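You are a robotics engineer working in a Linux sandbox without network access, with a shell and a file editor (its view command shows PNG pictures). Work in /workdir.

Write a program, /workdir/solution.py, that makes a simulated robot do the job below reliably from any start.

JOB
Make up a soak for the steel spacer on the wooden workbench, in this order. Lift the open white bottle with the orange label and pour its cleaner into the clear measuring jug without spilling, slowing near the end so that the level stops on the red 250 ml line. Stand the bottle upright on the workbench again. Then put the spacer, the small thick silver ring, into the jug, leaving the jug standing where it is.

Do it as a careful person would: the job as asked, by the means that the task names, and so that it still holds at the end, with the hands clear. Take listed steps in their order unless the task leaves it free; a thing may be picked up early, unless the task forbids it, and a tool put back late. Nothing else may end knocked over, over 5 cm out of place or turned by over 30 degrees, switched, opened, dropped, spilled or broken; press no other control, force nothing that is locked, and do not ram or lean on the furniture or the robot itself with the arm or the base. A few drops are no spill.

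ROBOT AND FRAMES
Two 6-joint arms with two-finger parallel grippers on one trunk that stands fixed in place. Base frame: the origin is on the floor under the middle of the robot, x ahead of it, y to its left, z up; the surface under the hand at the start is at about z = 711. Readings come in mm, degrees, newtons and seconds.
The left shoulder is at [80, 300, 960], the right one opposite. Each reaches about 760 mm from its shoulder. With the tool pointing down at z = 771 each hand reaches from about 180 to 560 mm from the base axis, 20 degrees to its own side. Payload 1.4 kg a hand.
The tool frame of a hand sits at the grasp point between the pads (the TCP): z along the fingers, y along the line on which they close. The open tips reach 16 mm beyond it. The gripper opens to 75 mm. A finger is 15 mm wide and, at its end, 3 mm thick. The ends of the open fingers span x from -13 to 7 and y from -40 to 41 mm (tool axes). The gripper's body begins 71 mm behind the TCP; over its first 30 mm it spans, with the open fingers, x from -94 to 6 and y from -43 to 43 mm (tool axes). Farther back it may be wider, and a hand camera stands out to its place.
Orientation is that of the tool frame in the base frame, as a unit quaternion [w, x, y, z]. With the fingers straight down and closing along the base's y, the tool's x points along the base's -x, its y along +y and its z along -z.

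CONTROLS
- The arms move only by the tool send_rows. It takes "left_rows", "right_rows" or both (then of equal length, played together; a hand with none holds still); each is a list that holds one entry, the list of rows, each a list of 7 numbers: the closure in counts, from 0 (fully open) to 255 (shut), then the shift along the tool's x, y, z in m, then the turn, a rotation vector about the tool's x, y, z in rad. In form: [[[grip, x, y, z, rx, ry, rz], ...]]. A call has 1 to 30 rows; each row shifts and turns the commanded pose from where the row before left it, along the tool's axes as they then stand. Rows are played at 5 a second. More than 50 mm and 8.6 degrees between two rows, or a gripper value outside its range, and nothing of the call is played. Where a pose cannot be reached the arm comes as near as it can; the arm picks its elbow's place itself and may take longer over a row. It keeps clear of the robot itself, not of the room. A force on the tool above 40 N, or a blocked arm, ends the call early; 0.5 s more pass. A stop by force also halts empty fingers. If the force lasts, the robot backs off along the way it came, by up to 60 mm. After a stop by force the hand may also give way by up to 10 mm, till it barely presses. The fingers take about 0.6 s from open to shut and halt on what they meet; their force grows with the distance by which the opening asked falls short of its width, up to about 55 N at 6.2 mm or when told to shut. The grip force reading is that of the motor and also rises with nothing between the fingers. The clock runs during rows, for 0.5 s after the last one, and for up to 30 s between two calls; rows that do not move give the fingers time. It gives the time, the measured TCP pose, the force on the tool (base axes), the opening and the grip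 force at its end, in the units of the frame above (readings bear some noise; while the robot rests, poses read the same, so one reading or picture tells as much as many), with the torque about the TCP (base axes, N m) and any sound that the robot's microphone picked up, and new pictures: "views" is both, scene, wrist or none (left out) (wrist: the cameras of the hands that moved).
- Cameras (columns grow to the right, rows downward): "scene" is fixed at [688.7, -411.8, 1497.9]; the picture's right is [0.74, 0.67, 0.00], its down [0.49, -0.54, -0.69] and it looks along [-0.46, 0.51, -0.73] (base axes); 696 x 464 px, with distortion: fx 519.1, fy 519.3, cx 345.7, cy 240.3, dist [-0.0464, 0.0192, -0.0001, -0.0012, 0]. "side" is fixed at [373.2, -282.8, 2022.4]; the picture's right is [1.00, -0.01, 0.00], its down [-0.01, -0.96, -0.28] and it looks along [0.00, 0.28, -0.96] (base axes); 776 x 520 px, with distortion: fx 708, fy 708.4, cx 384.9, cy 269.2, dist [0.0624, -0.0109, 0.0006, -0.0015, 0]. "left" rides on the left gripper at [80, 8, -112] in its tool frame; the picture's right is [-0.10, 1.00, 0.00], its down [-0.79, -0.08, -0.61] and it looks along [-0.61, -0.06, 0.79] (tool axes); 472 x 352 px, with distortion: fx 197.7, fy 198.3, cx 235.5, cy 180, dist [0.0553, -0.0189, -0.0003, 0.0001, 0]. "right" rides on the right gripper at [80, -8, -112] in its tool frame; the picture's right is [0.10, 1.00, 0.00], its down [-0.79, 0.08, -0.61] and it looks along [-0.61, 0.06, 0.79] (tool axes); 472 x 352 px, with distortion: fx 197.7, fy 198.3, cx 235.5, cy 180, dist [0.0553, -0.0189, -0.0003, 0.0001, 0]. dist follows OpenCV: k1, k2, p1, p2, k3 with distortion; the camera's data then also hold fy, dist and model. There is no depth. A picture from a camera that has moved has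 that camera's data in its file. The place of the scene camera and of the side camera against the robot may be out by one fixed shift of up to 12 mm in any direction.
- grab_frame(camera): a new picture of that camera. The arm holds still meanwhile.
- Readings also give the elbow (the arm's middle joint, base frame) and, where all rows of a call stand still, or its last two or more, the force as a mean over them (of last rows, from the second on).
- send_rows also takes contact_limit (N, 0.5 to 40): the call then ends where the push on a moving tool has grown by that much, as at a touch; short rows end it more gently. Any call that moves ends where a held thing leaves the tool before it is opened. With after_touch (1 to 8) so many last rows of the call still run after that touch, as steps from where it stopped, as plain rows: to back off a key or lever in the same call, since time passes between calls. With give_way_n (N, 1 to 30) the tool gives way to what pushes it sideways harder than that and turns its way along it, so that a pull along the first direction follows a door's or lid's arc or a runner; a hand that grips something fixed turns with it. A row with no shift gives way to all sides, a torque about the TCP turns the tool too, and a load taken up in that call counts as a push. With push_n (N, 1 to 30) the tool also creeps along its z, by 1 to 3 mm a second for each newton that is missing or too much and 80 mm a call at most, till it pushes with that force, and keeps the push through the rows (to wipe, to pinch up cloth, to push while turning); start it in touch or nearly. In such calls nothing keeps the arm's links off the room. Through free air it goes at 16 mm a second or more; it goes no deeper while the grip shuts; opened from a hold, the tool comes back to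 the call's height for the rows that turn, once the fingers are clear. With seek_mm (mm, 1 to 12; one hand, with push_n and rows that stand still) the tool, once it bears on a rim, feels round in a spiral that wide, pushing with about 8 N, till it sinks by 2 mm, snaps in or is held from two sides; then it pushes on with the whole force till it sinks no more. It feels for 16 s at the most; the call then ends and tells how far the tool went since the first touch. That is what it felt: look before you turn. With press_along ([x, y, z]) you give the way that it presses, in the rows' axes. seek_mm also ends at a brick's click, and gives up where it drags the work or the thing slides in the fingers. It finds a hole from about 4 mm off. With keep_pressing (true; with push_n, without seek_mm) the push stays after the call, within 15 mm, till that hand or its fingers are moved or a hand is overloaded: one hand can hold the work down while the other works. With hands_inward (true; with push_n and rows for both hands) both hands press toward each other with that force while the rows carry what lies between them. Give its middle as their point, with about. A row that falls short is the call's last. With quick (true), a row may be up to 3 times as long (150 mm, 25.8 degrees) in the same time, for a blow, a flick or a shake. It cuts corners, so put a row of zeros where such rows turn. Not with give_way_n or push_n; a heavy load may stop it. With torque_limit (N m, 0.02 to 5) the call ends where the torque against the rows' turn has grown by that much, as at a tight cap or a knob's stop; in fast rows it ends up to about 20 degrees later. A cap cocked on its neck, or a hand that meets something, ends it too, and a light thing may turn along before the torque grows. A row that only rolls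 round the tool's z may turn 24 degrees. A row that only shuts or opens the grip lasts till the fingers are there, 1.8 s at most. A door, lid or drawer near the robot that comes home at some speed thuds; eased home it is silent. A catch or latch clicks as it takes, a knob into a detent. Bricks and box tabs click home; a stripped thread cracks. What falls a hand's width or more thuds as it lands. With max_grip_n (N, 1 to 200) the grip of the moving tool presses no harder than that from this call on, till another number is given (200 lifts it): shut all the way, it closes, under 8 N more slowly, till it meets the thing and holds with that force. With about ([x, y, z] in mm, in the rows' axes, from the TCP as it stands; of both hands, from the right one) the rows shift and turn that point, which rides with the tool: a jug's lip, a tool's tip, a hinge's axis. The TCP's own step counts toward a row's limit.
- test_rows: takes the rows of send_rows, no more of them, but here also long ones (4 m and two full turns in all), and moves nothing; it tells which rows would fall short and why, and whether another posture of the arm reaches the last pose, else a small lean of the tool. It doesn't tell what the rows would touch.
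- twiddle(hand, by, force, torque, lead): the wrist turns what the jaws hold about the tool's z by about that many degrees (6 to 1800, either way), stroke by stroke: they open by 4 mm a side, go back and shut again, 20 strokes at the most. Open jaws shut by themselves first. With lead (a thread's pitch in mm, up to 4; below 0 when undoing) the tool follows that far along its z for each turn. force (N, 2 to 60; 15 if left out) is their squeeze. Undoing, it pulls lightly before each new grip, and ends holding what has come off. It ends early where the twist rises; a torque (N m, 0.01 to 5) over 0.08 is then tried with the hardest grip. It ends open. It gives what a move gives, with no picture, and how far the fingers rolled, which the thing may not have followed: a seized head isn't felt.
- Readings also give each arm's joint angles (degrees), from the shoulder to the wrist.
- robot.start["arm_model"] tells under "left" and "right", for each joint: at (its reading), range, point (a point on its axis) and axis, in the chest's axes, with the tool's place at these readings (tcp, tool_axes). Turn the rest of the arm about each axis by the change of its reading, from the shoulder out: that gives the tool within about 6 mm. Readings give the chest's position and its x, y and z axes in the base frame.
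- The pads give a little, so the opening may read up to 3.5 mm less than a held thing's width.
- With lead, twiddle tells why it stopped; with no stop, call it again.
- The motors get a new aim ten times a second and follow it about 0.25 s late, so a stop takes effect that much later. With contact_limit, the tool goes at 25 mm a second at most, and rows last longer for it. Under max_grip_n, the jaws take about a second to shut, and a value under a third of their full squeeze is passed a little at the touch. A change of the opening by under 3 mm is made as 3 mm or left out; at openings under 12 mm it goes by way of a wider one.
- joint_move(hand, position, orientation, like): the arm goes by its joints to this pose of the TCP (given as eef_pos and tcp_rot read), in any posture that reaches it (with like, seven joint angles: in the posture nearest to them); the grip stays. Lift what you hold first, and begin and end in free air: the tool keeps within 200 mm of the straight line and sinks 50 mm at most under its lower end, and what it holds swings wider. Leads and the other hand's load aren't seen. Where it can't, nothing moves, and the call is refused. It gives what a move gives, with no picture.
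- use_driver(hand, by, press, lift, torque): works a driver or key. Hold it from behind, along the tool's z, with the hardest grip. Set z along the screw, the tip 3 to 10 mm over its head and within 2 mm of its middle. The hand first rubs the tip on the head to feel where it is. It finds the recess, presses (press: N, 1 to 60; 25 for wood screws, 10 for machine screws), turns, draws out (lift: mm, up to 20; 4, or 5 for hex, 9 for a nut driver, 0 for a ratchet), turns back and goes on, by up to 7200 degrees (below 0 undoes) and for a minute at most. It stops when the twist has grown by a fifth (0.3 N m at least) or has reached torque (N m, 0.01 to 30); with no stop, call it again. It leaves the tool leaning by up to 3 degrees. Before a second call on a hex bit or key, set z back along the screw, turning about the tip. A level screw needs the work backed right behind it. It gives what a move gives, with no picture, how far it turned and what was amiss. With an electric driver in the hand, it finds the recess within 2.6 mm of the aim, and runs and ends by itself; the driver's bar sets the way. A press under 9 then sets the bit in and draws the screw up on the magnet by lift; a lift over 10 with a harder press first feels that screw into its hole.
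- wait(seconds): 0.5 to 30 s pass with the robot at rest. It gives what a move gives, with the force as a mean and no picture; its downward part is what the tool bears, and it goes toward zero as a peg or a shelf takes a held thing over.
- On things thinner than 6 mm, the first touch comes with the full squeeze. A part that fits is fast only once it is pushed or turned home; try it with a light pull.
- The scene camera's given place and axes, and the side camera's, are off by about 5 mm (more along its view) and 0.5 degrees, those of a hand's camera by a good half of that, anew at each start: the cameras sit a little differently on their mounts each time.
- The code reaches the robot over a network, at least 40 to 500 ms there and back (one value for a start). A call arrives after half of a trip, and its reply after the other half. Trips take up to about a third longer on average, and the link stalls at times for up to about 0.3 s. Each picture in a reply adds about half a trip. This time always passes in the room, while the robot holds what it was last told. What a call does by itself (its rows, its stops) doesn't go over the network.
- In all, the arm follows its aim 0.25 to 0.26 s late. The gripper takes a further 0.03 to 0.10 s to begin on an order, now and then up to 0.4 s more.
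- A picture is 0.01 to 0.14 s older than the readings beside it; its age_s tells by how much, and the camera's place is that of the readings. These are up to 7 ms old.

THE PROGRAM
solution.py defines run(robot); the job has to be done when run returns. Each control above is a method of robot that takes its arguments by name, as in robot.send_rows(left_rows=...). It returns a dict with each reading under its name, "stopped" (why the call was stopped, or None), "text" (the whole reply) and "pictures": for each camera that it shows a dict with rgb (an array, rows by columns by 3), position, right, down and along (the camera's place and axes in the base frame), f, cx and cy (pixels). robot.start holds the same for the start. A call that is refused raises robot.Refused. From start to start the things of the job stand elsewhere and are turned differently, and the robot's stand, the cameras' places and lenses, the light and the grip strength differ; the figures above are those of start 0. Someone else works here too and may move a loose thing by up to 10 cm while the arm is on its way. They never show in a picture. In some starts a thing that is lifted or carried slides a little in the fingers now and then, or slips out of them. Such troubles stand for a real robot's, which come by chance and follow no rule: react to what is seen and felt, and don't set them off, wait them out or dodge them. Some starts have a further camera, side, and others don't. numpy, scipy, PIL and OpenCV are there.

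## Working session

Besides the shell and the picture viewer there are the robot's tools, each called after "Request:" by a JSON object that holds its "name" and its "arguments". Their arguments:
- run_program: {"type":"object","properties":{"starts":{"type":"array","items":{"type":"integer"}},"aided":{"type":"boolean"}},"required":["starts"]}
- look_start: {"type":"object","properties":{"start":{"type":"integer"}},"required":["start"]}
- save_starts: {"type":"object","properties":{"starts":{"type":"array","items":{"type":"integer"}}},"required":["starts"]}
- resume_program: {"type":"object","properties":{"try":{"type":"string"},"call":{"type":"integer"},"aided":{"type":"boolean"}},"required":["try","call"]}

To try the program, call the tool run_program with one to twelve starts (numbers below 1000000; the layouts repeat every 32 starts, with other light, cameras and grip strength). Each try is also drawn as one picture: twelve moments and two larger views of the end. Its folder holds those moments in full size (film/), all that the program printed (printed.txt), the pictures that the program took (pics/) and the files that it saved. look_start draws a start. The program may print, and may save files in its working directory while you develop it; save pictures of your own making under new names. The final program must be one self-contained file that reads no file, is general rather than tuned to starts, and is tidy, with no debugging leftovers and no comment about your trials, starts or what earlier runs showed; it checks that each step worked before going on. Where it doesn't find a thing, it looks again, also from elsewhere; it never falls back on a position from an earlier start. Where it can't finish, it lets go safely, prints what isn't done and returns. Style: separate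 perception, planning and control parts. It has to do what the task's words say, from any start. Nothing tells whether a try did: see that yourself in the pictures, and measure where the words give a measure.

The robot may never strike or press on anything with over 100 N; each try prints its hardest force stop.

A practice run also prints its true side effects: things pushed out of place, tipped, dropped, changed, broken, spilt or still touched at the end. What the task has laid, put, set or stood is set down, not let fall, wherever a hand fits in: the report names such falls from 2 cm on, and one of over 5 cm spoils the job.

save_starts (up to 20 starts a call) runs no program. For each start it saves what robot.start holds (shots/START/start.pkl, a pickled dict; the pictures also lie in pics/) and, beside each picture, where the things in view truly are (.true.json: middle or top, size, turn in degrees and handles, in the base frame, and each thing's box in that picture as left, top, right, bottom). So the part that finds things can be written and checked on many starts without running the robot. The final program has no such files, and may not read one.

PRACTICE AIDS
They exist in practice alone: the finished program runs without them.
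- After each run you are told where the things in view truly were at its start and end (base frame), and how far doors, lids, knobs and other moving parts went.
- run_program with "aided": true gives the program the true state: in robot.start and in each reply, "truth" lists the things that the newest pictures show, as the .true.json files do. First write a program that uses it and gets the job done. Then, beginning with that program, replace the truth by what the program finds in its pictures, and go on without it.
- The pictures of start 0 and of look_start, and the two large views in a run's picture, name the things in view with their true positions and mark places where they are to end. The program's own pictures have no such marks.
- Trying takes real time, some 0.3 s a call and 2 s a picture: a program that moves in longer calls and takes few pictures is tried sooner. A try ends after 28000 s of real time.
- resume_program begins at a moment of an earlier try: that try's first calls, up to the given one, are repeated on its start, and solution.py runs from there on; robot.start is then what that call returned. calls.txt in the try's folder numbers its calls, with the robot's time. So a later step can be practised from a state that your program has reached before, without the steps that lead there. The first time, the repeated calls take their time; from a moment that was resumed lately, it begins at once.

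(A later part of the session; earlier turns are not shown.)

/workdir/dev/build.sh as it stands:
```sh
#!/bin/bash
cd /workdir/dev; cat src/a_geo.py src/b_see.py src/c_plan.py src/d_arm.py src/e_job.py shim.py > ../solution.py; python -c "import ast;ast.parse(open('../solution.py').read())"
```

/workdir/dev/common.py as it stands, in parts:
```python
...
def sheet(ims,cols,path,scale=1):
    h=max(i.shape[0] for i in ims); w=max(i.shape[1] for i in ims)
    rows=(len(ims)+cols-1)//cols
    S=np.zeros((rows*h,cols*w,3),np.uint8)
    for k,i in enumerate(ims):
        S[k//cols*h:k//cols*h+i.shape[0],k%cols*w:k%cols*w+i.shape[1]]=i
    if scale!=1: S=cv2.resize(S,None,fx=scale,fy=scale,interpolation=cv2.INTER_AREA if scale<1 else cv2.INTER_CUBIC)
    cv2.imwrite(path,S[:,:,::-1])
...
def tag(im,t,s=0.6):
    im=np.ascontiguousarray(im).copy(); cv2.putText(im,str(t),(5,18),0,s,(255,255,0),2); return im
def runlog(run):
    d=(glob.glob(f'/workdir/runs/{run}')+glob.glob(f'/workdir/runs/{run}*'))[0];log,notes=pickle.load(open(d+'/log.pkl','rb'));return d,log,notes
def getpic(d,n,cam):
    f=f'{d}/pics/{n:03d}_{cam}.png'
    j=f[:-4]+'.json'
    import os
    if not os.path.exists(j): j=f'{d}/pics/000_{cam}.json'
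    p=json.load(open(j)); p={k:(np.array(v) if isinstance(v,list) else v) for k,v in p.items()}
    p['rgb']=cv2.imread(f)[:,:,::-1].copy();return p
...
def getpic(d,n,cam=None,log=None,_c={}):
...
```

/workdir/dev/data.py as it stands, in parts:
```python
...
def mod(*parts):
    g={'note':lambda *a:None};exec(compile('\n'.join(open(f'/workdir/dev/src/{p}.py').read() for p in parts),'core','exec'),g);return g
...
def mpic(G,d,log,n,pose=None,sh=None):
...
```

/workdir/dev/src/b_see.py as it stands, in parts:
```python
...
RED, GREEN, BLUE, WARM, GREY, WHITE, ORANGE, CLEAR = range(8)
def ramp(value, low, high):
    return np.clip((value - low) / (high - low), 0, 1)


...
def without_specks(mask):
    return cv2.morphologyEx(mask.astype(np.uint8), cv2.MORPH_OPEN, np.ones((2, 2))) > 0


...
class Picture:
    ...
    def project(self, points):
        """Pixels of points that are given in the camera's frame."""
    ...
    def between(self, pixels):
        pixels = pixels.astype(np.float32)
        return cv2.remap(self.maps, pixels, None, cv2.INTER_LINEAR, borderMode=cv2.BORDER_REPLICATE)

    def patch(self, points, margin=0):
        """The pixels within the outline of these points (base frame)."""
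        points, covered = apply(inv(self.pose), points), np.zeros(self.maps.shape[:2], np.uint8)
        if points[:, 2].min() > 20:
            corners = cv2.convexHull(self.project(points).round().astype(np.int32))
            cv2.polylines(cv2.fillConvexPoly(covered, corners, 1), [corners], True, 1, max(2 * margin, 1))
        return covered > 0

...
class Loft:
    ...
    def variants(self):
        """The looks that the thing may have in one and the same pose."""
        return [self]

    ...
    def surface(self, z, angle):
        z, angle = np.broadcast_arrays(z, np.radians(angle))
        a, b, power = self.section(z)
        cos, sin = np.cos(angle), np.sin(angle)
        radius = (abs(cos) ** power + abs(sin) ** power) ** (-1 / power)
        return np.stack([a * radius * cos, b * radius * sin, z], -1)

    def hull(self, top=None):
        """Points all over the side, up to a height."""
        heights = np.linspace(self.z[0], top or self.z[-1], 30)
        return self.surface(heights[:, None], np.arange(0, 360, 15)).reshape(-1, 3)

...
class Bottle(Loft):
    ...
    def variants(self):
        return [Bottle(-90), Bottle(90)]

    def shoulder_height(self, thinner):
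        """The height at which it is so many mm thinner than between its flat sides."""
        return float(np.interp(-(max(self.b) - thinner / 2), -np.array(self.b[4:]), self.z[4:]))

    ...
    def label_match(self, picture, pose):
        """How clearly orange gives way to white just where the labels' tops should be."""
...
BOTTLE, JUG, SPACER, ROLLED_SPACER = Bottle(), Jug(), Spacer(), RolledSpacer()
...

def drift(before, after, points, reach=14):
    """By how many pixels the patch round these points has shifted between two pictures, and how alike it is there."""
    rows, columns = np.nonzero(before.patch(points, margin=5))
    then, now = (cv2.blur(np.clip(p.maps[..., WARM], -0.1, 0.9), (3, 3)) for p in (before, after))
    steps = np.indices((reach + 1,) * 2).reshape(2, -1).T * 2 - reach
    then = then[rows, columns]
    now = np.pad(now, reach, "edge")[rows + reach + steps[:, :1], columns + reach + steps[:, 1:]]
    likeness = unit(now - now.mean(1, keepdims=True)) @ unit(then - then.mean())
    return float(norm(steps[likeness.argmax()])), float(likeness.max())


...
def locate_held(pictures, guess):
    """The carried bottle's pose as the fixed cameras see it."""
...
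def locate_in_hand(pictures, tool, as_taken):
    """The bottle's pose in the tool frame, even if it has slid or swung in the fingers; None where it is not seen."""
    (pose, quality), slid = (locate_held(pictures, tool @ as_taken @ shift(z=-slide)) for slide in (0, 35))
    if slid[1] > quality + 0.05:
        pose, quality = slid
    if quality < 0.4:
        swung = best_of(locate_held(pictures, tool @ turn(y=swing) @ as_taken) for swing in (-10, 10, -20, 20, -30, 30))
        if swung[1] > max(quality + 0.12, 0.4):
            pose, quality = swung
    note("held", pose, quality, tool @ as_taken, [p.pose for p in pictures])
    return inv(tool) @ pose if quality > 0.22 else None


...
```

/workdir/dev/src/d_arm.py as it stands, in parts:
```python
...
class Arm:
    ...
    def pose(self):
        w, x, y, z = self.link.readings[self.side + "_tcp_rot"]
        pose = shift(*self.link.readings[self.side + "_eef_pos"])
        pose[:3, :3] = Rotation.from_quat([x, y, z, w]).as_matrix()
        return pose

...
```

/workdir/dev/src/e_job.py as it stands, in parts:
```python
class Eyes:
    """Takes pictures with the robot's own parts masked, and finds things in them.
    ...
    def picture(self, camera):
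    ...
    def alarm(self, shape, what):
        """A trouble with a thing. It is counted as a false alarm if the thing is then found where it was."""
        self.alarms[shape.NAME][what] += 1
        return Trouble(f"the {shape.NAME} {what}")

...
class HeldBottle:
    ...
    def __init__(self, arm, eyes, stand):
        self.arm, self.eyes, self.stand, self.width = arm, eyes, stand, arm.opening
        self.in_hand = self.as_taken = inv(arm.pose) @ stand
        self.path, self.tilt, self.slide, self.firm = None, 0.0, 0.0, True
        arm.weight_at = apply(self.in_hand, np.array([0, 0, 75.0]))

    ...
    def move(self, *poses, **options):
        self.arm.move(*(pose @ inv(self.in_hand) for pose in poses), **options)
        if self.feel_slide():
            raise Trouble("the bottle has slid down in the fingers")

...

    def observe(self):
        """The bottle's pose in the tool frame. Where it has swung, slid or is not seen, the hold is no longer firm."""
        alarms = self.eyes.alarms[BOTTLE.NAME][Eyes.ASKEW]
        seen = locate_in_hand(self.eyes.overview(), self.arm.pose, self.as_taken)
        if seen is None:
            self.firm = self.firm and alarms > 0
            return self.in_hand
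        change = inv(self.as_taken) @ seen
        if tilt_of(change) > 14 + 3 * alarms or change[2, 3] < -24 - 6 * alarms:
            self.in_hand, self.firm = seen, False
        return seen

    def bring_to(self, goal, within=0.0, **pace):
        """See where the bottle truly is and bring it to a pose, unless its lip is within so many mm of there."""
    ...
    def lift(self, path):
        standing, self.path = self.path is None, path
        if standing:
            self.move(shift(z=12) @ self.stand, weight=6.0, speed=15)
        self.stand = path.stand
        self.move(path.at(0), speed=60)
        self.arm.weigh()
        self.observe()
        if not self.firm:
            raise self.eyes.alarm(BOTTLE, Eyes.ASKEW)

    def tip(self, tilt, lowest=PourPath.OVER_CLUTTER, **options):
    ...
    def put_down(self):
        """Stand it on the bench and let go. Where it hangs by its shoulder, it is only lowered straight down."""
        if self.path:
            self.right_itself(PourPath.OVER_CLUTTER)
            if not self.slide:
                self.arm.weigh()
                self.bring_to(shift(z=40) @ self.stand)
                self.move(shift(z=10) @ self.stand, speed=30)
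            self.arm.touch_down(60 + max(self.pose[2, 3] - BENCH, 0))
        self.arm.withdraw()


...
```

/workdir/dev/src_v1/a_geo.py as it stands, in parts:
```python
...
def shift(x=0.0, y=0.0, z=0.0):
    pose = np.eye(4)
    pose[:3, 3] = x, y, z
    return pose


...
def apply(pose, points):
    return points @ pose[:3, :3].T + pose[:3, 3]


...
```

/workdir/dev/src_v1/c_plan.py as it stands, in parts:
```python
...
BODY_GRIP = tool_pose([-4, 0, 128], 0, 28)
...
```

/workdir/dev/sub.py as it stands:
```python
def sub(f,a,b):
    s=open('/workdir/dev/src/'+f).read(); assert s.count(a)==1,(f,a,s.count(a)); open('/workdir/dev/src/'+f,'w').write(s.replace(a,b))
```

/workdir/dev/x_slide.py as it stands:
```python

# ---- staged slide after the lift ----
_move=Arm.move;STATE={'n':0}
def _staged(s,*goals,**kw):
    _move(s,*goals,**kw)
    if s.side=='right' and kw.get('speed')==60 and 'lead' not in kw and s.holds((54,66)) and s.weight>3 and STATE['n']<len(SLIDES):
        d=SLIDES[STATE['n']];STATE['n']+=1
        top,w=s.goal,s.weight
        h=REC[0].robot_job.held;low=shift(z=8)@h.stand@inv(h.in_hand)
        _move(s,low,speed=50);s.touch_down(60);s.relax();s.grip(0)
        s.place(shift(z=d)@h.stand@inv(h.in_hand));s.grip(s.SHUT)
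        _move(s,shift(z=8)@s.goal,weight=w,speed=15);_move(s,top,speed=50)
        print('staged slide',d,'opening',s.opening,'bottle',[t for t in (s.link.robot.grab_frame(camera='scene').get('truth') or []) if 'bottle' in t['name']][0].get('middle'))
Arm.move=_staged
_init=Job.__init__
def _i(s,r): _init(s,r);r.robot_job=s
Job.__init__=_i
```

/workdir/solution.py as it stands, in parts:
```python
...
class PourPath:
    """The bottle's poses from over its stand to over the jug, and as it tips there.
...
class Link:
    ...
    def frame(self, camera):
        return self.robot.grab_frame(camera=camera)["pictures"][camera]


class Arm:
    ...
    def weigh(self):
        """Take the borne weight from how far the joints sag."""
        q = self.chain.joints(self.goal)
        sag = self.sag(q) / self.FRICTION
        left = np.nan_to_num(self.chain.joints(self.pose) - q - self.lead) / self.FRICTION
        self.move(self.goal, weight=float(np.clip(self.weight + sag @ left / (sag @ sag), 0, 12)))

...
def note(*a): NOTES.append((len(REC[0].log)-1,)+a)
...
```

View /workdir/v/a.png

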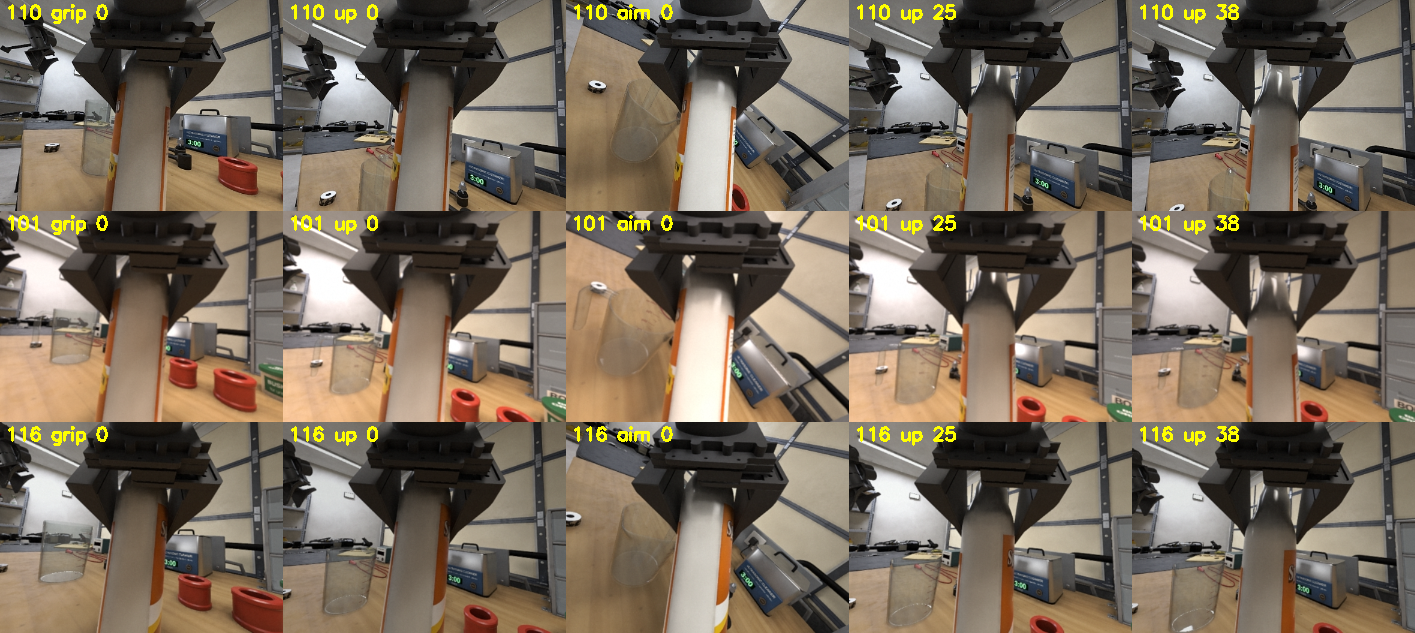

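View /workdir/runs/041_start107/film.png

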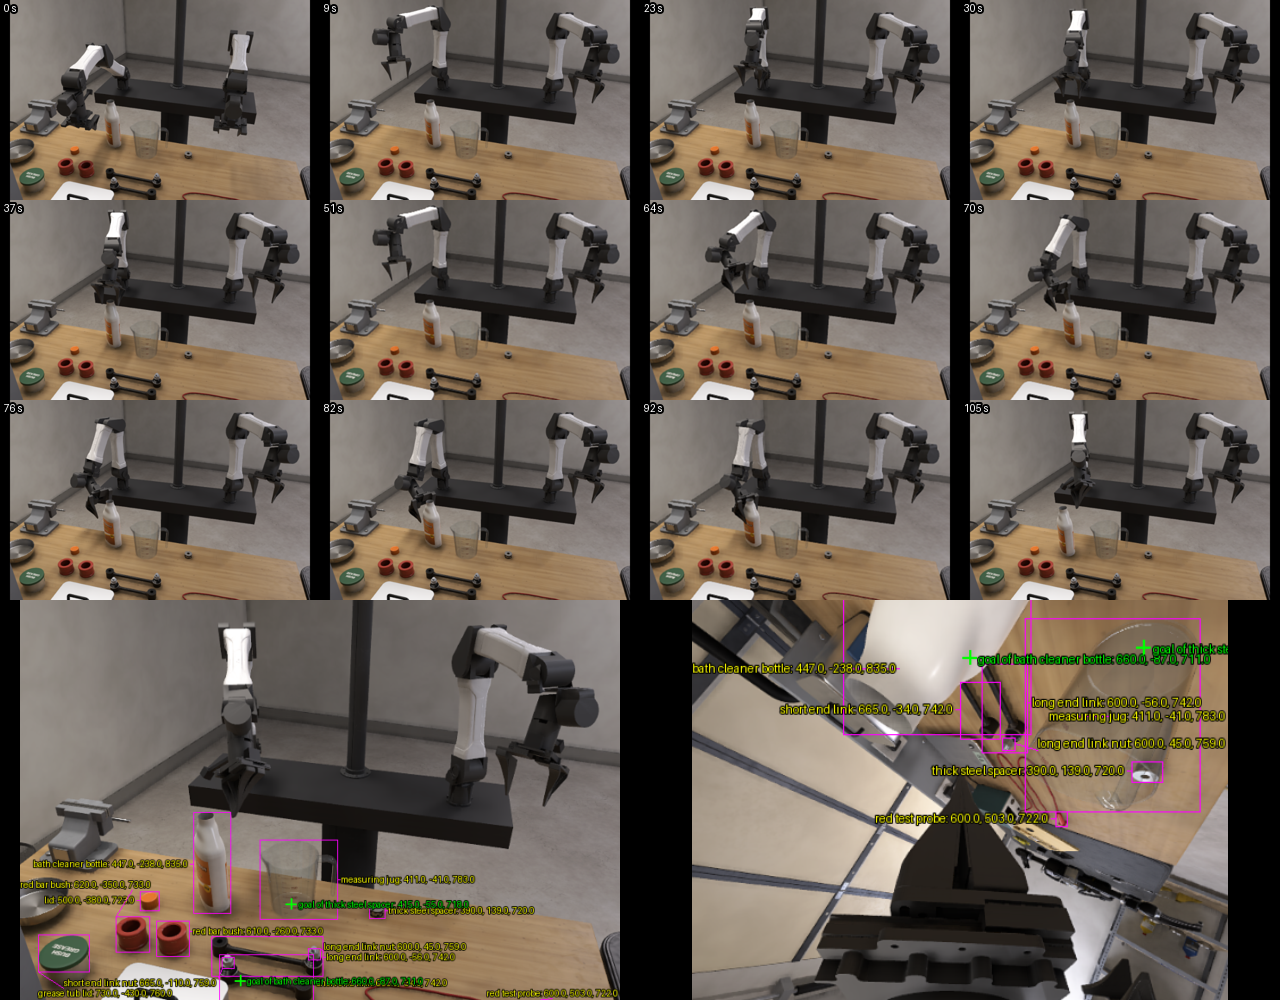

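```bash
cd /workdir/dev; cat > t86.py <<'E'
from data import *;G=mod('a_geo','b_see','c_plan');globals().update(G)
ims=[]
d,log,notes=runlog('041_start107')
for n in notes:
    if n[1]=='hand': ims.append(tag(getpic(d,n[0])['rgb'][::-1,::-1].copy(),'%s %d'%(n[2],n[3])))
sheet(ims,3,'/workdir/v/a.png')
for i,(name,kw,r) in enumerate(log):
    if i>42 and 'right_eef_pos' in r:
        b=[t for t in r.get('truth') or [] if 'bottle' in t['name']]
        print(i,name,r['right_eef_pos'],r['right_grip_width'],r['right_grasp_force'],r['right_contact_force'],r['clock'],len(kw.get('right_rows',[[]])[0]))
    b=[t for t in r.get('truth') or [] if 'bottle' in t['name']]
    if i>42 and b: print('     ',i,{k:v for k,v in b[0].items() if k in('centre','yaw','tilt','up')})
print(b and b[0].keys())
E
python t86.py
```

```text
      43 {'centre': [383.0, -234.0, 835.0], 'yaw': 53.0, 'tilt': 0}
      44 {'centre': [383.0, -234.0, 835.0], 'yaw': 53.0, 'tilt': 0}
      45 {'centre': [383.0, -234.0, 835.0], 'yaw': 53.0, 'tilt': 0}
46 send_rows [375.2, -241.1, 845.0] 74.8 0.3 [-3.7, -0.3, 1.5] 86.1 4
      46 {'centre': [383.0, -234.0, 835.0], 'yaw': 53.0, 'tilt': 0}
      47 {'centre': [383.0, -234.0, 835.0], 'yaw': 53.0, 'tilt': 0}
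      48 {'centre': [383.0, -234.0, 835.0], 'yaw': 53.0, 'tilt': 0}
49 send_rows [375.7, -241.0, 845.2] 59.5 57.8 [-2.7, -0.2, 1.1] 89.0 4
      49 {'centre': [384.0, -234.0, 835.0], 'yaw': 52.0, 'tilt': 1}
      50 {'centre': [384.0, -234.0, 835.0], 'yaw': 52.0, 'tilt': 1}
51 send_rows [375.7, -240.8, 854.1] 59.4 58.5 [0.2, -0.1, -9.7] 92.1 8
      51 {'centre': [383.0, -234.0, 843.0], 'yaw': 53.0, 'tilt': 1}
52 send_rows [373.5, -237.9, 922.7] 50.2 54.3 [0.7, -0.1, -9.0] 94.2 6
      52 {'centre': [371.0, -241.0, 854.0], 'yaw': 53.0, 'tilt': 3}
      53 {'centre': [371.0, -241.0, 854.0], 'yaw': 53.0, 'tilt': 3}
54 send_rows [404.9, -154.0, 945.7] 49.6 51.4 [-1.9, -4.2, -5.8] 100.4 24
      54 {'centre': [412.0, -199.0, 885.0], 'yaw': 44.0, 'tilt': 31}
      55 {'centre': [412.0, -199.0, 885.0], 'yaw': 44.0, 'tilt': 31}
56 send_rows [425.3, -179.6, 963.8] 0.0 35.3 [0.2, 2.4, 2.0] 103.2 24
      56 {'centre': [447.0, -238.0, 835.0], 'yaw': 41.0, 'tilt': 0}
57 wait [425.3, -179.4, 963.7] 0.0 34.9 [-0.1, 0.4, 0.1] 104.5 0
      57 {'centre': [447.0, -238.0, 835.0], 'yaw': 41.0, 'tilt': 0}
dict_keys(['name', 'centre', 'size', 'yaw', 'tilt', 'foot_top_z'])
```

View /workdir/v/a.png

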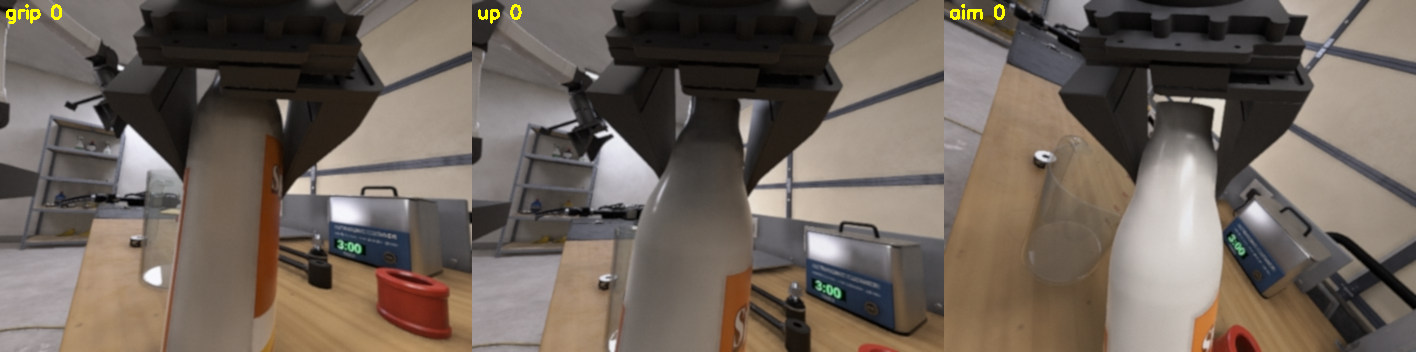

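```bash
cd /workdir/dev; cat > t87.py <<'E'
from data import *;G=mod('a_geo','b_see','c_plan');globals().update(G)
def label_height(p,pose):
    S=np.arange(-12,75,2.0);sc=np.array([max(v.label_match(p,pose@shift(z=-s)) for v in BOTTLE.variants()) for s in S])
    return S[sc.argmax()],sc.max()
def unwrap(p,seen):
    z=np.arange(30,152,2.0)[:,None];an=180+np.arange(-62,63,2.0)[None]
    c=p.between(p.project(apply(seen,BOTTLE.surface(z,an))))
    return c
def slide(a,b):
    out=[]
    for k in range(-3,36):
        A,B=(a[k:],b[:len(b)-k]) if k>=0 else (a[:k],b[-k:])
        w=(A[...,CLEAR]>.9)*(B[...,CLEAR]>.9)
        fa,fb=ramp(A[...,WARM],.45,.9),ramp(B[...,WARM],.45,.9)
        out.append((w*np.minimum(fa,fb)).sum()/((w*np.maximum(fa,fb)).sum()+20))
    return 2*(np.argmax(out)-3),max(out),out[3]
ims=[]
for s in (110,122,101,107,116,119):
    d,log,notes=runlog('041_start%d'%s);first=None;row=[]
    for n in notes:
        if n[1]!='hand': continue
        p=mpic(G,d,log,n[0],n[4]);pose=n[5]@n[6];u=unwrap(p,inv(p.pose)@pose)
        if first is None: first=u
        h,q=label_height(p,pose);k,a,b=slide(first,u)
        row.append('%s%d: L%d(%.2f) U%d(%.2f/%.2f)'%(n[2][:2],n[3],h,q,k,a,b))
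        if n[2]!='regrip': ims.append(tag(cv2.resize((np.clip(u[::-1,:,:3]*u[::-1,:,7:8],0,1.4)*180).astype(np.uint8),None,fx=2,fy=2),'%s %d'%(n[2],n[3]),.4))
    print(s,'\n   '.join(' | '.join(row[i:i+4]) for i in range(0,len(row),4)))
sheet(ims,9,'/workdir/v/a.png')
E
python t87.py
```

```text
110 gr0: L20(0.43) U0(0.94/0.94) | up0: L30(0.29) U2(0.71/0.70) | ai0: L16(0.35) U4(0.63/0.62) | ba0: L30(0.35) U0(0.75/0.75)
   re12: L24(0.44) U-6(0.29/0.22) | up12: L32(0.28) U-6(0.30/0.22) | ai12: L16(0.39) U8(0.38/0.35) | ba12: L32(0.40) U14(0.38/0.31)
   re25: L20(0.43) U-6(0.15/0.14) | up25: L36(0.45) U-6(0.12/0.11) | re38: L26(0.66) U42(0.17/0.09) | up38: L28(0.45) U40(0.17/0.07)
122 gr0: L36(0.55) U0(0.92/0.92) | up0: L64(0.37) U0(0.77/0.77) | ai0: L30(0.58) U0(0.72/0.72) | ba0: L64(0.39) U2(0.63/0.61)
   re12: L38(0.41) U8(0.70/0.56) | up12: L66(0.39) U8(0.65/0.55) | ai12: L30(0.58) U8(0.65/0.54) | ba12: L66(0.39) U4(0.45/0.43)
   re25: L40(0.47) U8(0.42/0.39) | up25: L24(0.46) U10(0.40/0.36) | re38: L36(0.39) U10(0.39/0.36) | up38: L54(0.45) U12(0.38/0.34)
101 gr0: L26(0.39) U0(0.94/0.94) | up0: L60(0.27) U0(0.62/0.62) | ai0: L16(0.38) U0(0.66/0.66) | ba0: L60(0.23) U0(0.57/0.57)
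   re12: L28(0.29) U8(0.31/0.26) | up12: L60(0.30) U30(0.26/0.19) | ai12: L16(0.34) U22(0.36/0.26) | ba12: L60(0.31) U22(0.36/0.28)
   re25: L32(0.35) U10(0.12/0.10) | up25: L46(0.40) U22(0.10/0.09) | re38: L34(0.46) U14(0.11/0.08) | up38: L16(0.34) U18(0.05/0.04)
107 gr0: L24(0.44) U0(0.94/0.94) | up0: L58(0.42) U34(0.43/0.27) | ai0: L8(0.54) U46(0.25/0.11)
116 gr0: L72(0.37) U0(0.95/0.95) | up0: L72(0.41) U0(0.77/0.77) | ai0: L74(0.44) U0(0.77/0.77) | ba0: L74(0.41) U0(0.77/0.77)
   re12: L32(0.34) U12(0.73/0.54) | up12: L36(0.23) U12(0.77/0.53) | ai12: L28(0.32) U10(0.72/0.52) | ba12: L38(0.27) U10(0.73/0.49)
   re25: L34(0.52) U26(0.75/0.53) | up25: L34(0.51) U24(0.76/0.47) | re38: L28(0.64) U28(0.74/0.42) | up38: L46(0.65) U30(0.69/0.36)
119 gr0: L52(0.23) U0(0.93/0.93) | up0: L52(0.22) U0(0.71/0.71) | ai0: L24(0.51) U0(0.69/0.69) | ba0: L52(0.28) U0(0.67/0.67)
   re12: L64(0.24) U50(0.57/0.48) | up12: L64(0.31) U12(0.52/0.40) | ai12: L26(0.51) U50(0.60/0.47) | ba12: L64(0.30) U14(0.58/0.45)
   re25: L6(0.29) U44(0.41/0.37) | up25: L6(0.24) U18(0.34/0.29) | re38: L22(0.57) U44(0.37/0.30) | up38: L22(0.59) U8(0.27/0.25)
```

View /workdir/v/a.png

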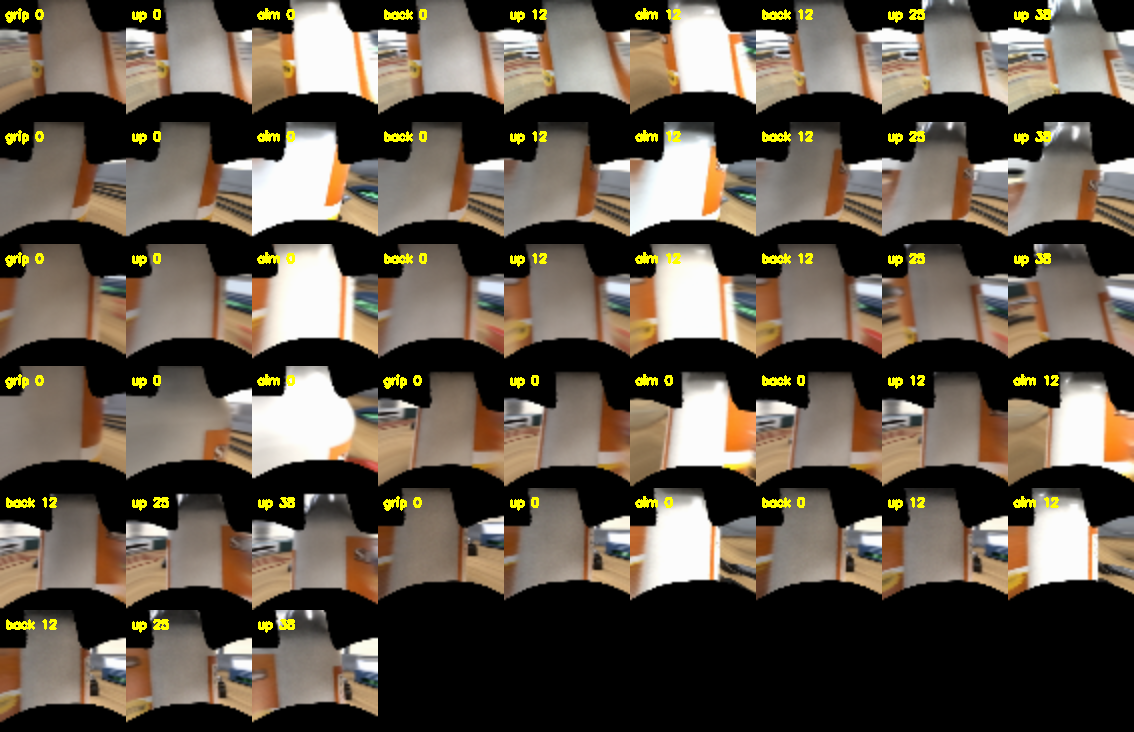

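```bash
cd /workdir/dev; sed -i 's/pose=n\[5\]@n\[6\]/pose=n[5]@inv(BODY_GRIP)/' t87.py; python t87.py
```

```text
110 gr0: L28(0.31) U0(0.94/0.94) | up0: L30(0.26) U0(0.68/0.68) | ai0: L16(0.23) U0(0.57/0.57) | ba0: L28(0.26) U0(0.70/0.70)
   re12: L28(0.44) U8(0.25/0.23) | up12: L62(0.27) U8(0.23/0.21) | ai12: L18(0.32) U-6(0.38/0.36) | ba12: L38(0.38) U-6(0.29/0.28)
   re25: L32(0.48) U0(0.18/0.18) | up25: L52(0.41) U-6(0.13/0.13) | re38: L32(0.63) U6(0.11/0.11) | up38: L48(0.40) U6(0.08/0.08)
122 gr0: L18(0.25) U0(0.95/0.95) | up0: L20(0.32) U0(0.74/0.74) | ai0: L70(0.36) U-2(0.69/0.69) | ba0: L74(0.25) U4(0.68/0.59)
   re12: L22(0.36) U10(0.62/0.48) | up12: L24(0.42) U10(0.68/0.48) | ai12: L22(0.60) U8(0.63/0.49) | ba12: L20(0.40) U8(0.52/0.40)
   re25: L34(0.42) U16(0.55/0.35) | up25: L32(0.36) U14(0.55/0.33) | re38: L64(0.48) U30(0.58/0.32) | up38: L46(0.40) U30(0.59/0.32)
101 gr0: L30(0.38) U0(0.95/0.95) | up0: L18(0.38) U0(0.70/0.70) | ai0: L64(0.23) U0(0.70/0.70) | ba0: L18(0.37) U0(0.67/0.67)
   re12: L30(0.38) U6(0.23/0.21) | up12: L24(0.26) U28(0.14/0.12) | ai12: L24(0.28) U6(0.29/0.27) | ba12: L24(0.32) U20(0.24/0.21)
   re25: L22(0.49) U8(0.14/0.11) | up25: L42(0.30) U22(0.10/0.08) | re38: L30(0.59) U16(0.12/0.10) | up38: L30(0.50) U16(0.08/0.06)
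107 gr0: L30(0.27) U0(0.93/0.93) | up0: L62(0.49) U34(0.42/0.26) | ai0: L72(0.49) U40(0.28/0.09)
116 gr0: L22(0.25) U0(0.94/0.94) | up0: L28(0.24) U0(0.78/0.78) | ai0: L64(0.33) U0(0.73/0.73) | ba0: L66(0.27) U0(0.76/0.76)
   re12: L20(0.32) U12(0.63/0.50) | up12: L20(0.28) U10(0.70/0.51) | ai12: L20(0.46) U10(0.59/0.48) | ba12: L72(0.27) U10(0.69/0.49)
   re25: L32(0.53) U22(0.54/0.46) | up25: L30(0.44) U22(0.70/0.47) | re38: L20(0.48) U26(0.63/0.42) | up38: L38(0.34) U30(0.68/0.38)
119 gr0: L34(0.32) U0(0.94/0.94) | up0: L20(0.26) U0(0.71/0.71) | ai0: L-12(0.20) U0(0.57/0.57) | ba0: L24(0.37) U0(0.63/0.63)
   re12: L26(0.51) U8(0.44/0.42) | up12: L24(0.52) U8(0.34/0.32) | ai12: L22(0.29) U10(0.56/0.52) | ba12: L24(0.52) U10(0.41/0.38)
   re25: L24(0.55) U16(0.23/0.22) | up25: L24(0.54) U16(0.17/0.15) | re38: L34(0.58) U24(0.19/0.17) | up38: L34(0.53) U24(0.16/0.13)
```

View /workdir/v/a.png

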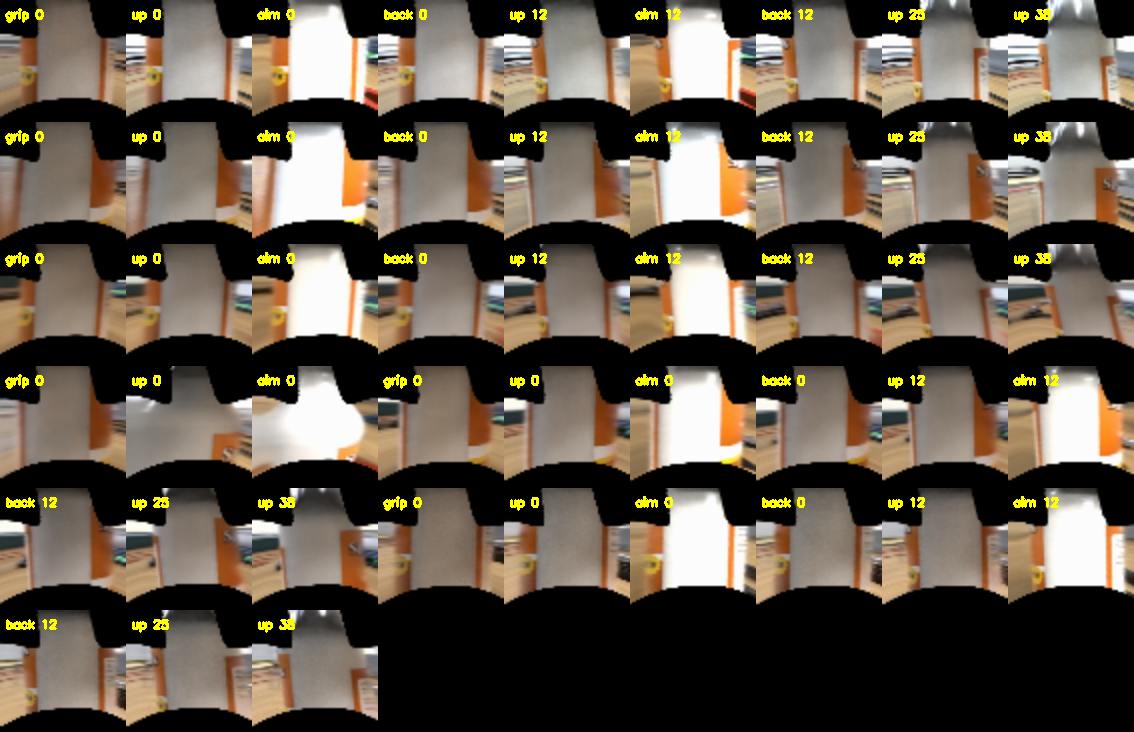

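```bash
cd /workdir/dev; cat > t88.py <<'E'
from data import *;G=mod('a_geo','b_see','c_plan');globals().update(G)
def faded(before,after,points):
    label=without_specks(before.patch(points)&(before.maps[...,WARM]>0.9)&(before.maps[...,RED]>0.3))
    gone=without_specks(label&(cv2.dilate(after.maps[...,WARM],np.ones((5,5)))<0.6))
    return gone.sum()/max(label.sum(),100),label,gone
ims=[]
for s in (110,122,101,107,116,119):
    d,log,notes=runlog('041_start%d'%s);first=None;row=[]
    for n in notes:
        if n[1]!='hand': continue
        p=mpic(G,d,log,n[0],n[4]);pose=n[5]@inv(BODY_GRIP)
        H=BOTTLE.hull();pts=apply(pose,H[(H[:,2]>108)&(H[:,2]<155)])
        if first is None: first,P=p,pts
        f,l,g=faded(first,p,P)
        if n[2]!='regrip': row.append('%s%d %.2f'%(n[2],n[3],f))
        if (n[2],n[3]) in(('up',0),('up',25)):
            im=p.rgb.copy();im[l]=(0,255,0);im[g]=(255,0,255);ims.append(tag(im[::-1,::-1][40:260,130:350].copy(),'%d %d'%(s,n[3])))
    print(s,l.sum(),' | '.join(row))
sheet(ims,6,'/workdir/v/a.png')
E
python t88.py
```

```text
110 435 grip0 0.00 | up0 0.00 | aim0 0.00 | back0 0.00 | up12 0.71 | aim12 0.67 | back12 0.69 | up25 0.86 | up38 1.00
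122 834 grip0 0.00 | up0 0.00 | aim0 0.00 | back0 0.13 | up12 0.44 | aim12 0.51 | back12 0.56 | up25 0.70 | up38 1.00
101 503 grip0 0.00 | up0 0.00 | aim0 0.00 | back0 0.00 | up12 0.75 | aim12 0.71 | back12 0.75 | up25 0.96 | up38 1.00
107 814 grip0 0.00 | up0 1.00 | aim0 1.00
116 780 grip0 0.00 | up0 0.00 | aim0 0.00 | back0 0.00 | up12 0.38 | aim12 0.41 | back12 0.39 | up25 0.66 | up38 1.00
119 428 grip0 0.00 | up0 0.00 | aim0 0.00 | back0 0.00 | up12 0.75 | aim12 0.73 | back12 0.75 | up25 0.81 | up38 1.00
```

View /workdir/v/a.png

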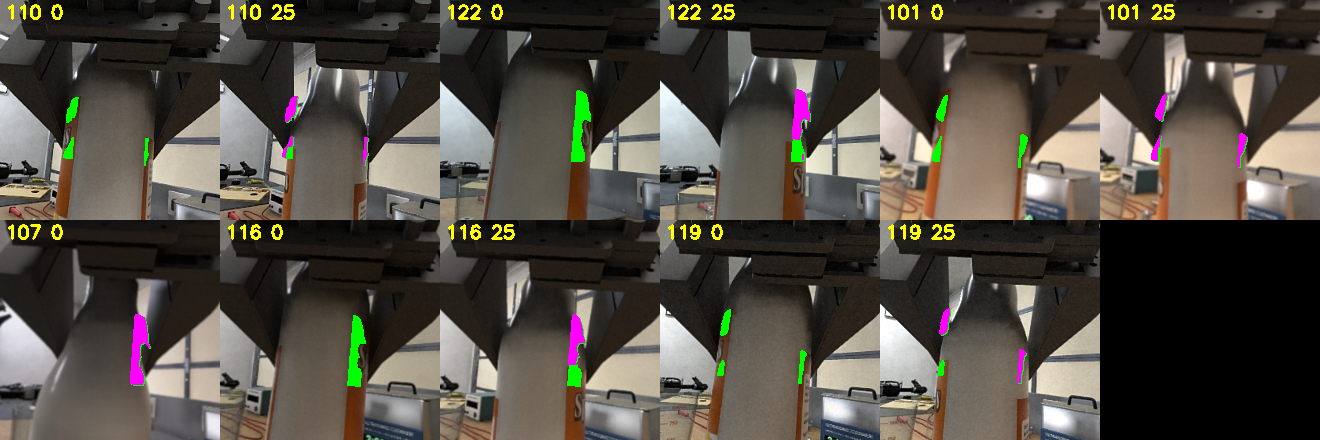

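```bash
cd /workdir/dev; python - <<'E'
from sub import sub
sub('b_see.py','''    """The bottle's pose in the tool frame, even if it has slid or swung in the fingers; None where it is not seen."""
    (pose, quality), slid = (locate_held(pictures, tool @ as_taken @ shift(z=-slide)) for slide in (0, 35))
    if slid[1] > quality + 0.05:
        pose, quality = slid
''','''    """The bottle's pose in the tool frame, even if it has swung in the fingers; None where it is not seen."""
    pose, quality = locate_held(pictures, tool @ as_taken)
''')
sub('b_see.py','''def drift(before, after, points, reach=14):''','''def label_lost(before, after, points):
    """The share of the orange round these points that has gone between two pictures from the hand that holds it."""
    label = without_specks(before.patch(points) & (before.maps[..., WARM] > 0.9) & (before.maps[..., RED] > 0.3))
    gone = label & (cv2.dilate(after.maps[..., WARM], np.ones((5, 5))) < 0.6)
    note("label", label.sum(), gone.sum() / max(label.sum(), 100))
    return float(gone.sum() / max(label.sum(), 100))


def drift(before, after, points, reach=14):''')
sub('b_see.py','''    def shoulder_height(self, thinner):''','''    def label_tops(self):
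        """Points round the part in which the labels end."""
        return self.surface(np.c_[[108, 155]], np.arange(0, 360, 15)).reshape(-1, 3)

    def shoulder_height(self, thinner):''')
sub('e_job.py','''        self.path, self.tilt, self.slide, self.firm = None, 0.0, 0.0, True
''','''        self.first, self.label = eyes.picture(arm.side), apply(arm.pose @ inv(BODY_GRIP), BOTTLE.label_tops())
        self.path, self.tilt, self.slide, self.firm = None, 0.0, 0.0, True
''')
sub('e_job.py','''    def observe(self):
        """The bottle's pose in the tool frame. Where it has swung, slid or is not seen, the hold is no longer firm."""
''','''    def see_slide(self):
        """Where the hand's own camera misses the labels' tops, the hold is no longer firm."""
        trusted = self.tilt <= PourPath.AIM_TILT and self.eyes.alarms[BOTTLE.NAME][Eyes.ASKEW] < 5
        if trusted and label_lost(self.first, self.eyes.picture(self.arm.side), self.label) > 0.5:
            self.firm = False

    def observe(self):
        """The bottle's pose in the tool frame. Where it has swung, slid or is not seen, the hold is no longer firm."""
        self.see_slide()
''')
sub('e_job.py','''        self.arm.weigh()
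        self.observe()
        if not self.firm:
            raise self.eyes.alarm(BOTTLE, Eyes.ASKEW)
''','''        self.see_slide()
        if not self.firm:
            raise self.eyes.alarm(BOTTLE, Eyes.ASKEW)
        self.arm.weigh()
''')
sub('e_job.py','''                self.bring_to(shift(z=40) @ self.stand)
                self.move(shift(z=10) @ self.stand, speed=30)
''','''                self.bring_to(shift(z=50) @ self.stand)
            if self.firm:
                self.move(shift(z=10) @ self.stand, speed=30)
''')
E
sed -n '/def put_down/,/withdraw/p' src/e_job.py
bash build.sh; cat x_slide.py >> ../solution.py; echo "SLIDES=(57,38,20)" >> ../solution.py
```

```text
    def put_down(self):
        """Stand it on the bench and let go. Where it hangs by its shoulder, it is only lowered straight down."""
        if self.path:
            self.right_itself(PourPath.OVER_CLUTTER)
            if not self.slide:
                self.arm.weigh()
                self.bring_to(shift(z=50) @ self.stand)
            if self.firm:
                self.move(shift(z=10) @ self.stand, speed=30)
            self.arm.touch_down(60 + max(self.pose[2, 3] - BENCH, 0))
        self.arm.withdraw()
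```

Request:
{"name": "run_program", "arguments": {"starts": [110,107,101], "aided": true}}

```text
start 110: the program ran to its end; ended at 579 s after 510 calls; force stops 0; side effects: none; picture: runs/042_start110/film.png
truly, at the start (base frame, mm): bath cleaner bottle middle [383.0, -254.0, 835.0], turned 161.0 degrees; measuring jug middle [437.0, -89.0, 783.0], turned 76.0 degrees; wooden workbench top [660.0, -137.0, 711.0], turned -90.0 degrees; thick steel spacer middle [359.0, 84.0, 720.0], turned 134.0 degrees; red bar bush middle [610.0, -310.0, 733.0], turned -90.0 degrees; lid middle [500.0, -430.0, 723.0], turned -90.0 degrees; red bar bush middle [620.0, -400.0, 733.0], turned -90.0 degrees; short end link nut middle [665.0, -160.0, 759.0], turned 90.0 degrees; long end link middle [600.0, -106.0, 742.0], turned -90.0 degrees; red test probe middle [600.0, 453.0, 722.0], turned 90.0 degrees; short end link middle [665.0, -84.0, 742.0], turned 90.0 degrees; grease tub lid middle [730.0, -480.0, 760.0], turned -90.0 degrees; two-core probe lead middle [668.0, 293.0, 714.0]; grease tub middle [730.0, -480.0, 736.0], turned -90.0 degrees; parts bath run key middle [789.0, -228.0, 741.0], slid to -0.0 (shut 0.0, open 2.0); long end link nut middle [600.0, -5.0, 759.0], turned -90.0 degrees
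truly, at the end (base frame, mm): bath cleaner bottle middle [387.0, -252.0, 835.0], turned -132.0 degrees; measuring jug middle [437.0, -89.0, 783.0], turned 76.0 degrees; wooden workbench top [660.0, -137.0, 711.0], turned -90.0 degrees; thick steel spacer middle [435.0, -100.0, 724.0], turned 74.0 degrees; lid middle [500.0, -430.0, 723.0], turned -90.0 degrees; vice jaw middle [310.0, -720.0, 781.0], slid to 0.0 (shut 0.0, open 80.0); vice screw bar middle [235.0, -720.0, 757.0], turned to 0.0 degrees (shut 0.0, open 200.0); red test probe middle [600.0, 453.0, 722.0], turned 90.0 degrees; red bar bush middle [620.0, -400.0, 733.0], turned -90.0 degrees; red bar bush middle [610.0, -310.0, 733.0], turned -90.0 degrees
truly, parts that move: parts bath run key slides from 0 (shut) to 2 (open) mm: -0 at the start, -0 to -0 on the way, -0 at the end; vice jaw slides from 0 (shut) to 80 (open) mm: 0 at the start, 0 to 0 on the way, 0 at the end; test supply power key slides from 0 (shut) to 2 (open) mm: -0 at the start, -0 to -0 on the way, -0 at the end; vice screw bar turns from 0 (shut) to 200 (open) degrees: 0 at the start, 0 to 0 on the way, 0 at the end; parts scale tare button slides from 0 (shut) to 2 (open) mm: -0 at the start, -0 to -0 on the way, -0 at the end
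staged slide 57 opening 53.7 bottle None
Starting the step again: the bottle has slid down in the fingers.
staged slide 38 opening 58.8 bottle None
Starting the step again: the bottle does not seem to sit in the hand as it was taken.
staged slide 20 opening 59.7 bottle None
Starting the step again: the bottle does not seem to sit in the hand as it was taken.
The jug holds 243 ml.

start 107: the program ran to its end; ended at 1044 s after 733 calls; force stops 1, the hardest at 40 N; side effects: none; picture: runs/042_start107/film.png
truly, at the start (base frame, mm): bath cleaner bottle middle [380.0, -233.0, 835.0], turned 38.0 degrees; measuring jug middle [411.0, -41.0, 783.0], turned 106.0 degrees; wooden workbench top [660.0, -87.0, 711.0], turned -90.0 degrees; thick steel spacer middle [390.0, 139.0, 720.0], turned -16.0 degrees; lid middle [500.0, -380.0, 723.0], turned -90.0 degrees; red bar bush middle [610.0, -260.0, 733.0], turned -90.0 degrees; red bar bush middle [620.0, -350.0, 733.0], turned -90.0 degrees; short end link nut middle [665.0, -110.0, 759.0], turned 90.0 degrees; grease tub lid middle [730.0, -430.0, 760.0], turned -90.0 degrees; grease tub middle [730.0, -430.0, 736.0], turned -90.0 degrees; long end link middle [600.0, -56.0, 742.0], turned -90.0 degrees; two-core probe lead middle [668.0, 343.0, 714.0]; red test probe middle [600.0, 503.0, 722.0], turned 90.0 degrees; short end link middle [665.0, -34.0, 742.0], turned 90.0 degrees; parts bath run key middle [789.0, -178.0, 741.0], slid to -0.0 (shut 0.0, open 2.0); long end link nut middle [600.0, 45.0, 759.0], turned -90.0 degrees
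truly, at the end (base frame, mm): bath cleaner bottle middle [387.0, -229.0, 835.0], turned 42.0 degrees; measuring jug middle [411.0, -41.0, 783.0], turned 106.0 degrees; wooden workbench top [660.0, -87.0, 711.0], turned -90.0 degrees; thick steel spacer middle [410.0, -51.0, 724.0], turned -66.0 degrees; lid middle [500.0, -380.0, 723.0], turned -90.0 degrees; vice jaw middle [310.0, -670.0, 781.0], slid to 0.0 (shut 0.0, open 80.0); vice screw bar middle [235.0, -670.0, 757.0], turned to 0.0 degrees (shut 0.0, open 200.0); red bar bush middle [620.0, -350.0, 733.0], turned -90.0 degrees; red test probe middle [600.0, 503.0, 722.0], turned 90.0 degrees; red bar bush middle [610.0, -260.0, 733.0], turned -90.0 degrees
truly, parts that move: parts bath run key slides from 0 (shut) to 2 (open) mm: -0 at the start, -0 to -0 on the way, -0 at the end; vice jaw slides from 0 (shut) to 80 (open) mm: 0 at the start, 0 to 0 on the way, 0 at the end; test supply power key slides from 0 (shut) to 2 (open) mm: -0 at the start, -0 to -0 on the way, -0 at the end; parts scale tare button slides from 0 (shut) to 2 (open) mm: -0 at the start, -0 to -0 on the way, -0 at the end; vice screw bar turns from 0 (shut) to 200 (open) degrees: 0 at the start, 0 to 0 on the way, 0 at the end
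staged slide 57 opening 51.8 bottle None
Starting the step again: the bottle has slid down in the fingers.
Starting the step again: a move ended early (stopped in row 4 (right hand): the held thing left the tool; the commanded pose is now the measured one).
Starting the step again: the bottle has slid down in the fingers.
Starting the step again: the bottle has slid down in the fingers.
staged slide 20 opening 59.8 bottle None
Starting the step again: the bottle does not seem to sit in the hand as it was taken.
Starting the step again: the bottle does not seem to sit in the hand as it was taken.
Starting the step again: a move ended early (stopped in row 2 (right hand): the force on the tool passed its limit at 40 N (the readings are from after the stop); the commanded pose is now the measured one).
Starting the step again: the bottle does not seem to sit in the hand as it was taken.
The jug holds 246 ml.

start 101: the program ran to its end; ended at 679 s after 494 calls; force stops 0; side effects: none; picture: runs/042_start101/film.png
truly, at the start (base frame, mm): bath cleaner bottle middle [471.0, -285.0, 835.0], turned 173.0 degrees; measuring jug middle [505.0, 28.0, 783.0], turned 148.0 degrees; wooden workbench top [710.0, -87.0, 711.0], turned -90.0 degrees; thick steel spacer middle [466.0, 252.0, 720.0], turned -171.0 degrees; lid middle [550.0, -380.0, 723.0], turned -90.0 degrees; red test probe middle [650.0, 503.0, 722.0], turned 90.0 degrees; two-core probe lead middle [718.0, 343.0, 714.0]; long end link nut middle [650.0, 45.0, 759.0], turned -90.0 degrees; red bar bush middle [660.0, -260.0, 733.0], turned -90.0 degrees; red bar bush middle [670.0, -350.0, 733.0], turned -90.0 degrees; test supply power key middle [805.0, 424.0, 738.0],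 slid to -0.0 (shut 0.0, open 2.0)
truly, at the end (base frame, mm): bath cleaner bottle middle [478.0, -288.0, 835.0], turned -154.0 degrees; measuring jug middle [505.0, 28.0, 783.0], turned 148.0 degrees; wooden workbench top [710.0, -87.0, 711.0], turned -90.0 degrees; thick steel spacer middle [509.0, 28.0, 724.0], turned 167.0 degrees; vice screw bar middle [285.0, -670.0, 757.0], turned to 0.0 degrees (shut 0.0, open 200.0); vice jaw middle [360.0, -670.0, 781.0], slid to 0.0 (shut 0.0, open 80.0)
truly, parts that move: test supply power key slides from 0 (shut) to 2 (open) mm: -0 at the start, -0 to -0 on the way, -0 at the end; vice jaw slides from 0 (shut) to 80 (open) mm: 0 at the start, 0 to 0 on the way, 0 at the end; parts bath run key slides from 0 (shut) to 2 (open) mm: -0 at the start, -0 to -0 on the way, -0 at the end; parts scale tare button slides from 0 (shut) to 2 (open) mm: -0 at the start, -0 to -0 on the way, -0 at the end; vice screw bar turns from 0 (shut) to 200 (open) degrees: 0 at the start, 0 to 0 on the way, 0 at the end
staged slide 57 opening 53.6 bottle None
Starting the step again: the bottle has slid down in the fingers.
staged slide 38 opening 58.4 bottle None
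Starting the step again: the bottle does not seem to sit in the hand as it was taken.
staged slide 20 opening 59.1 bottle None
Starting the step again: the bottle does not seem to sit in the hand as it was taken.
The jug holds 251 ml.
```

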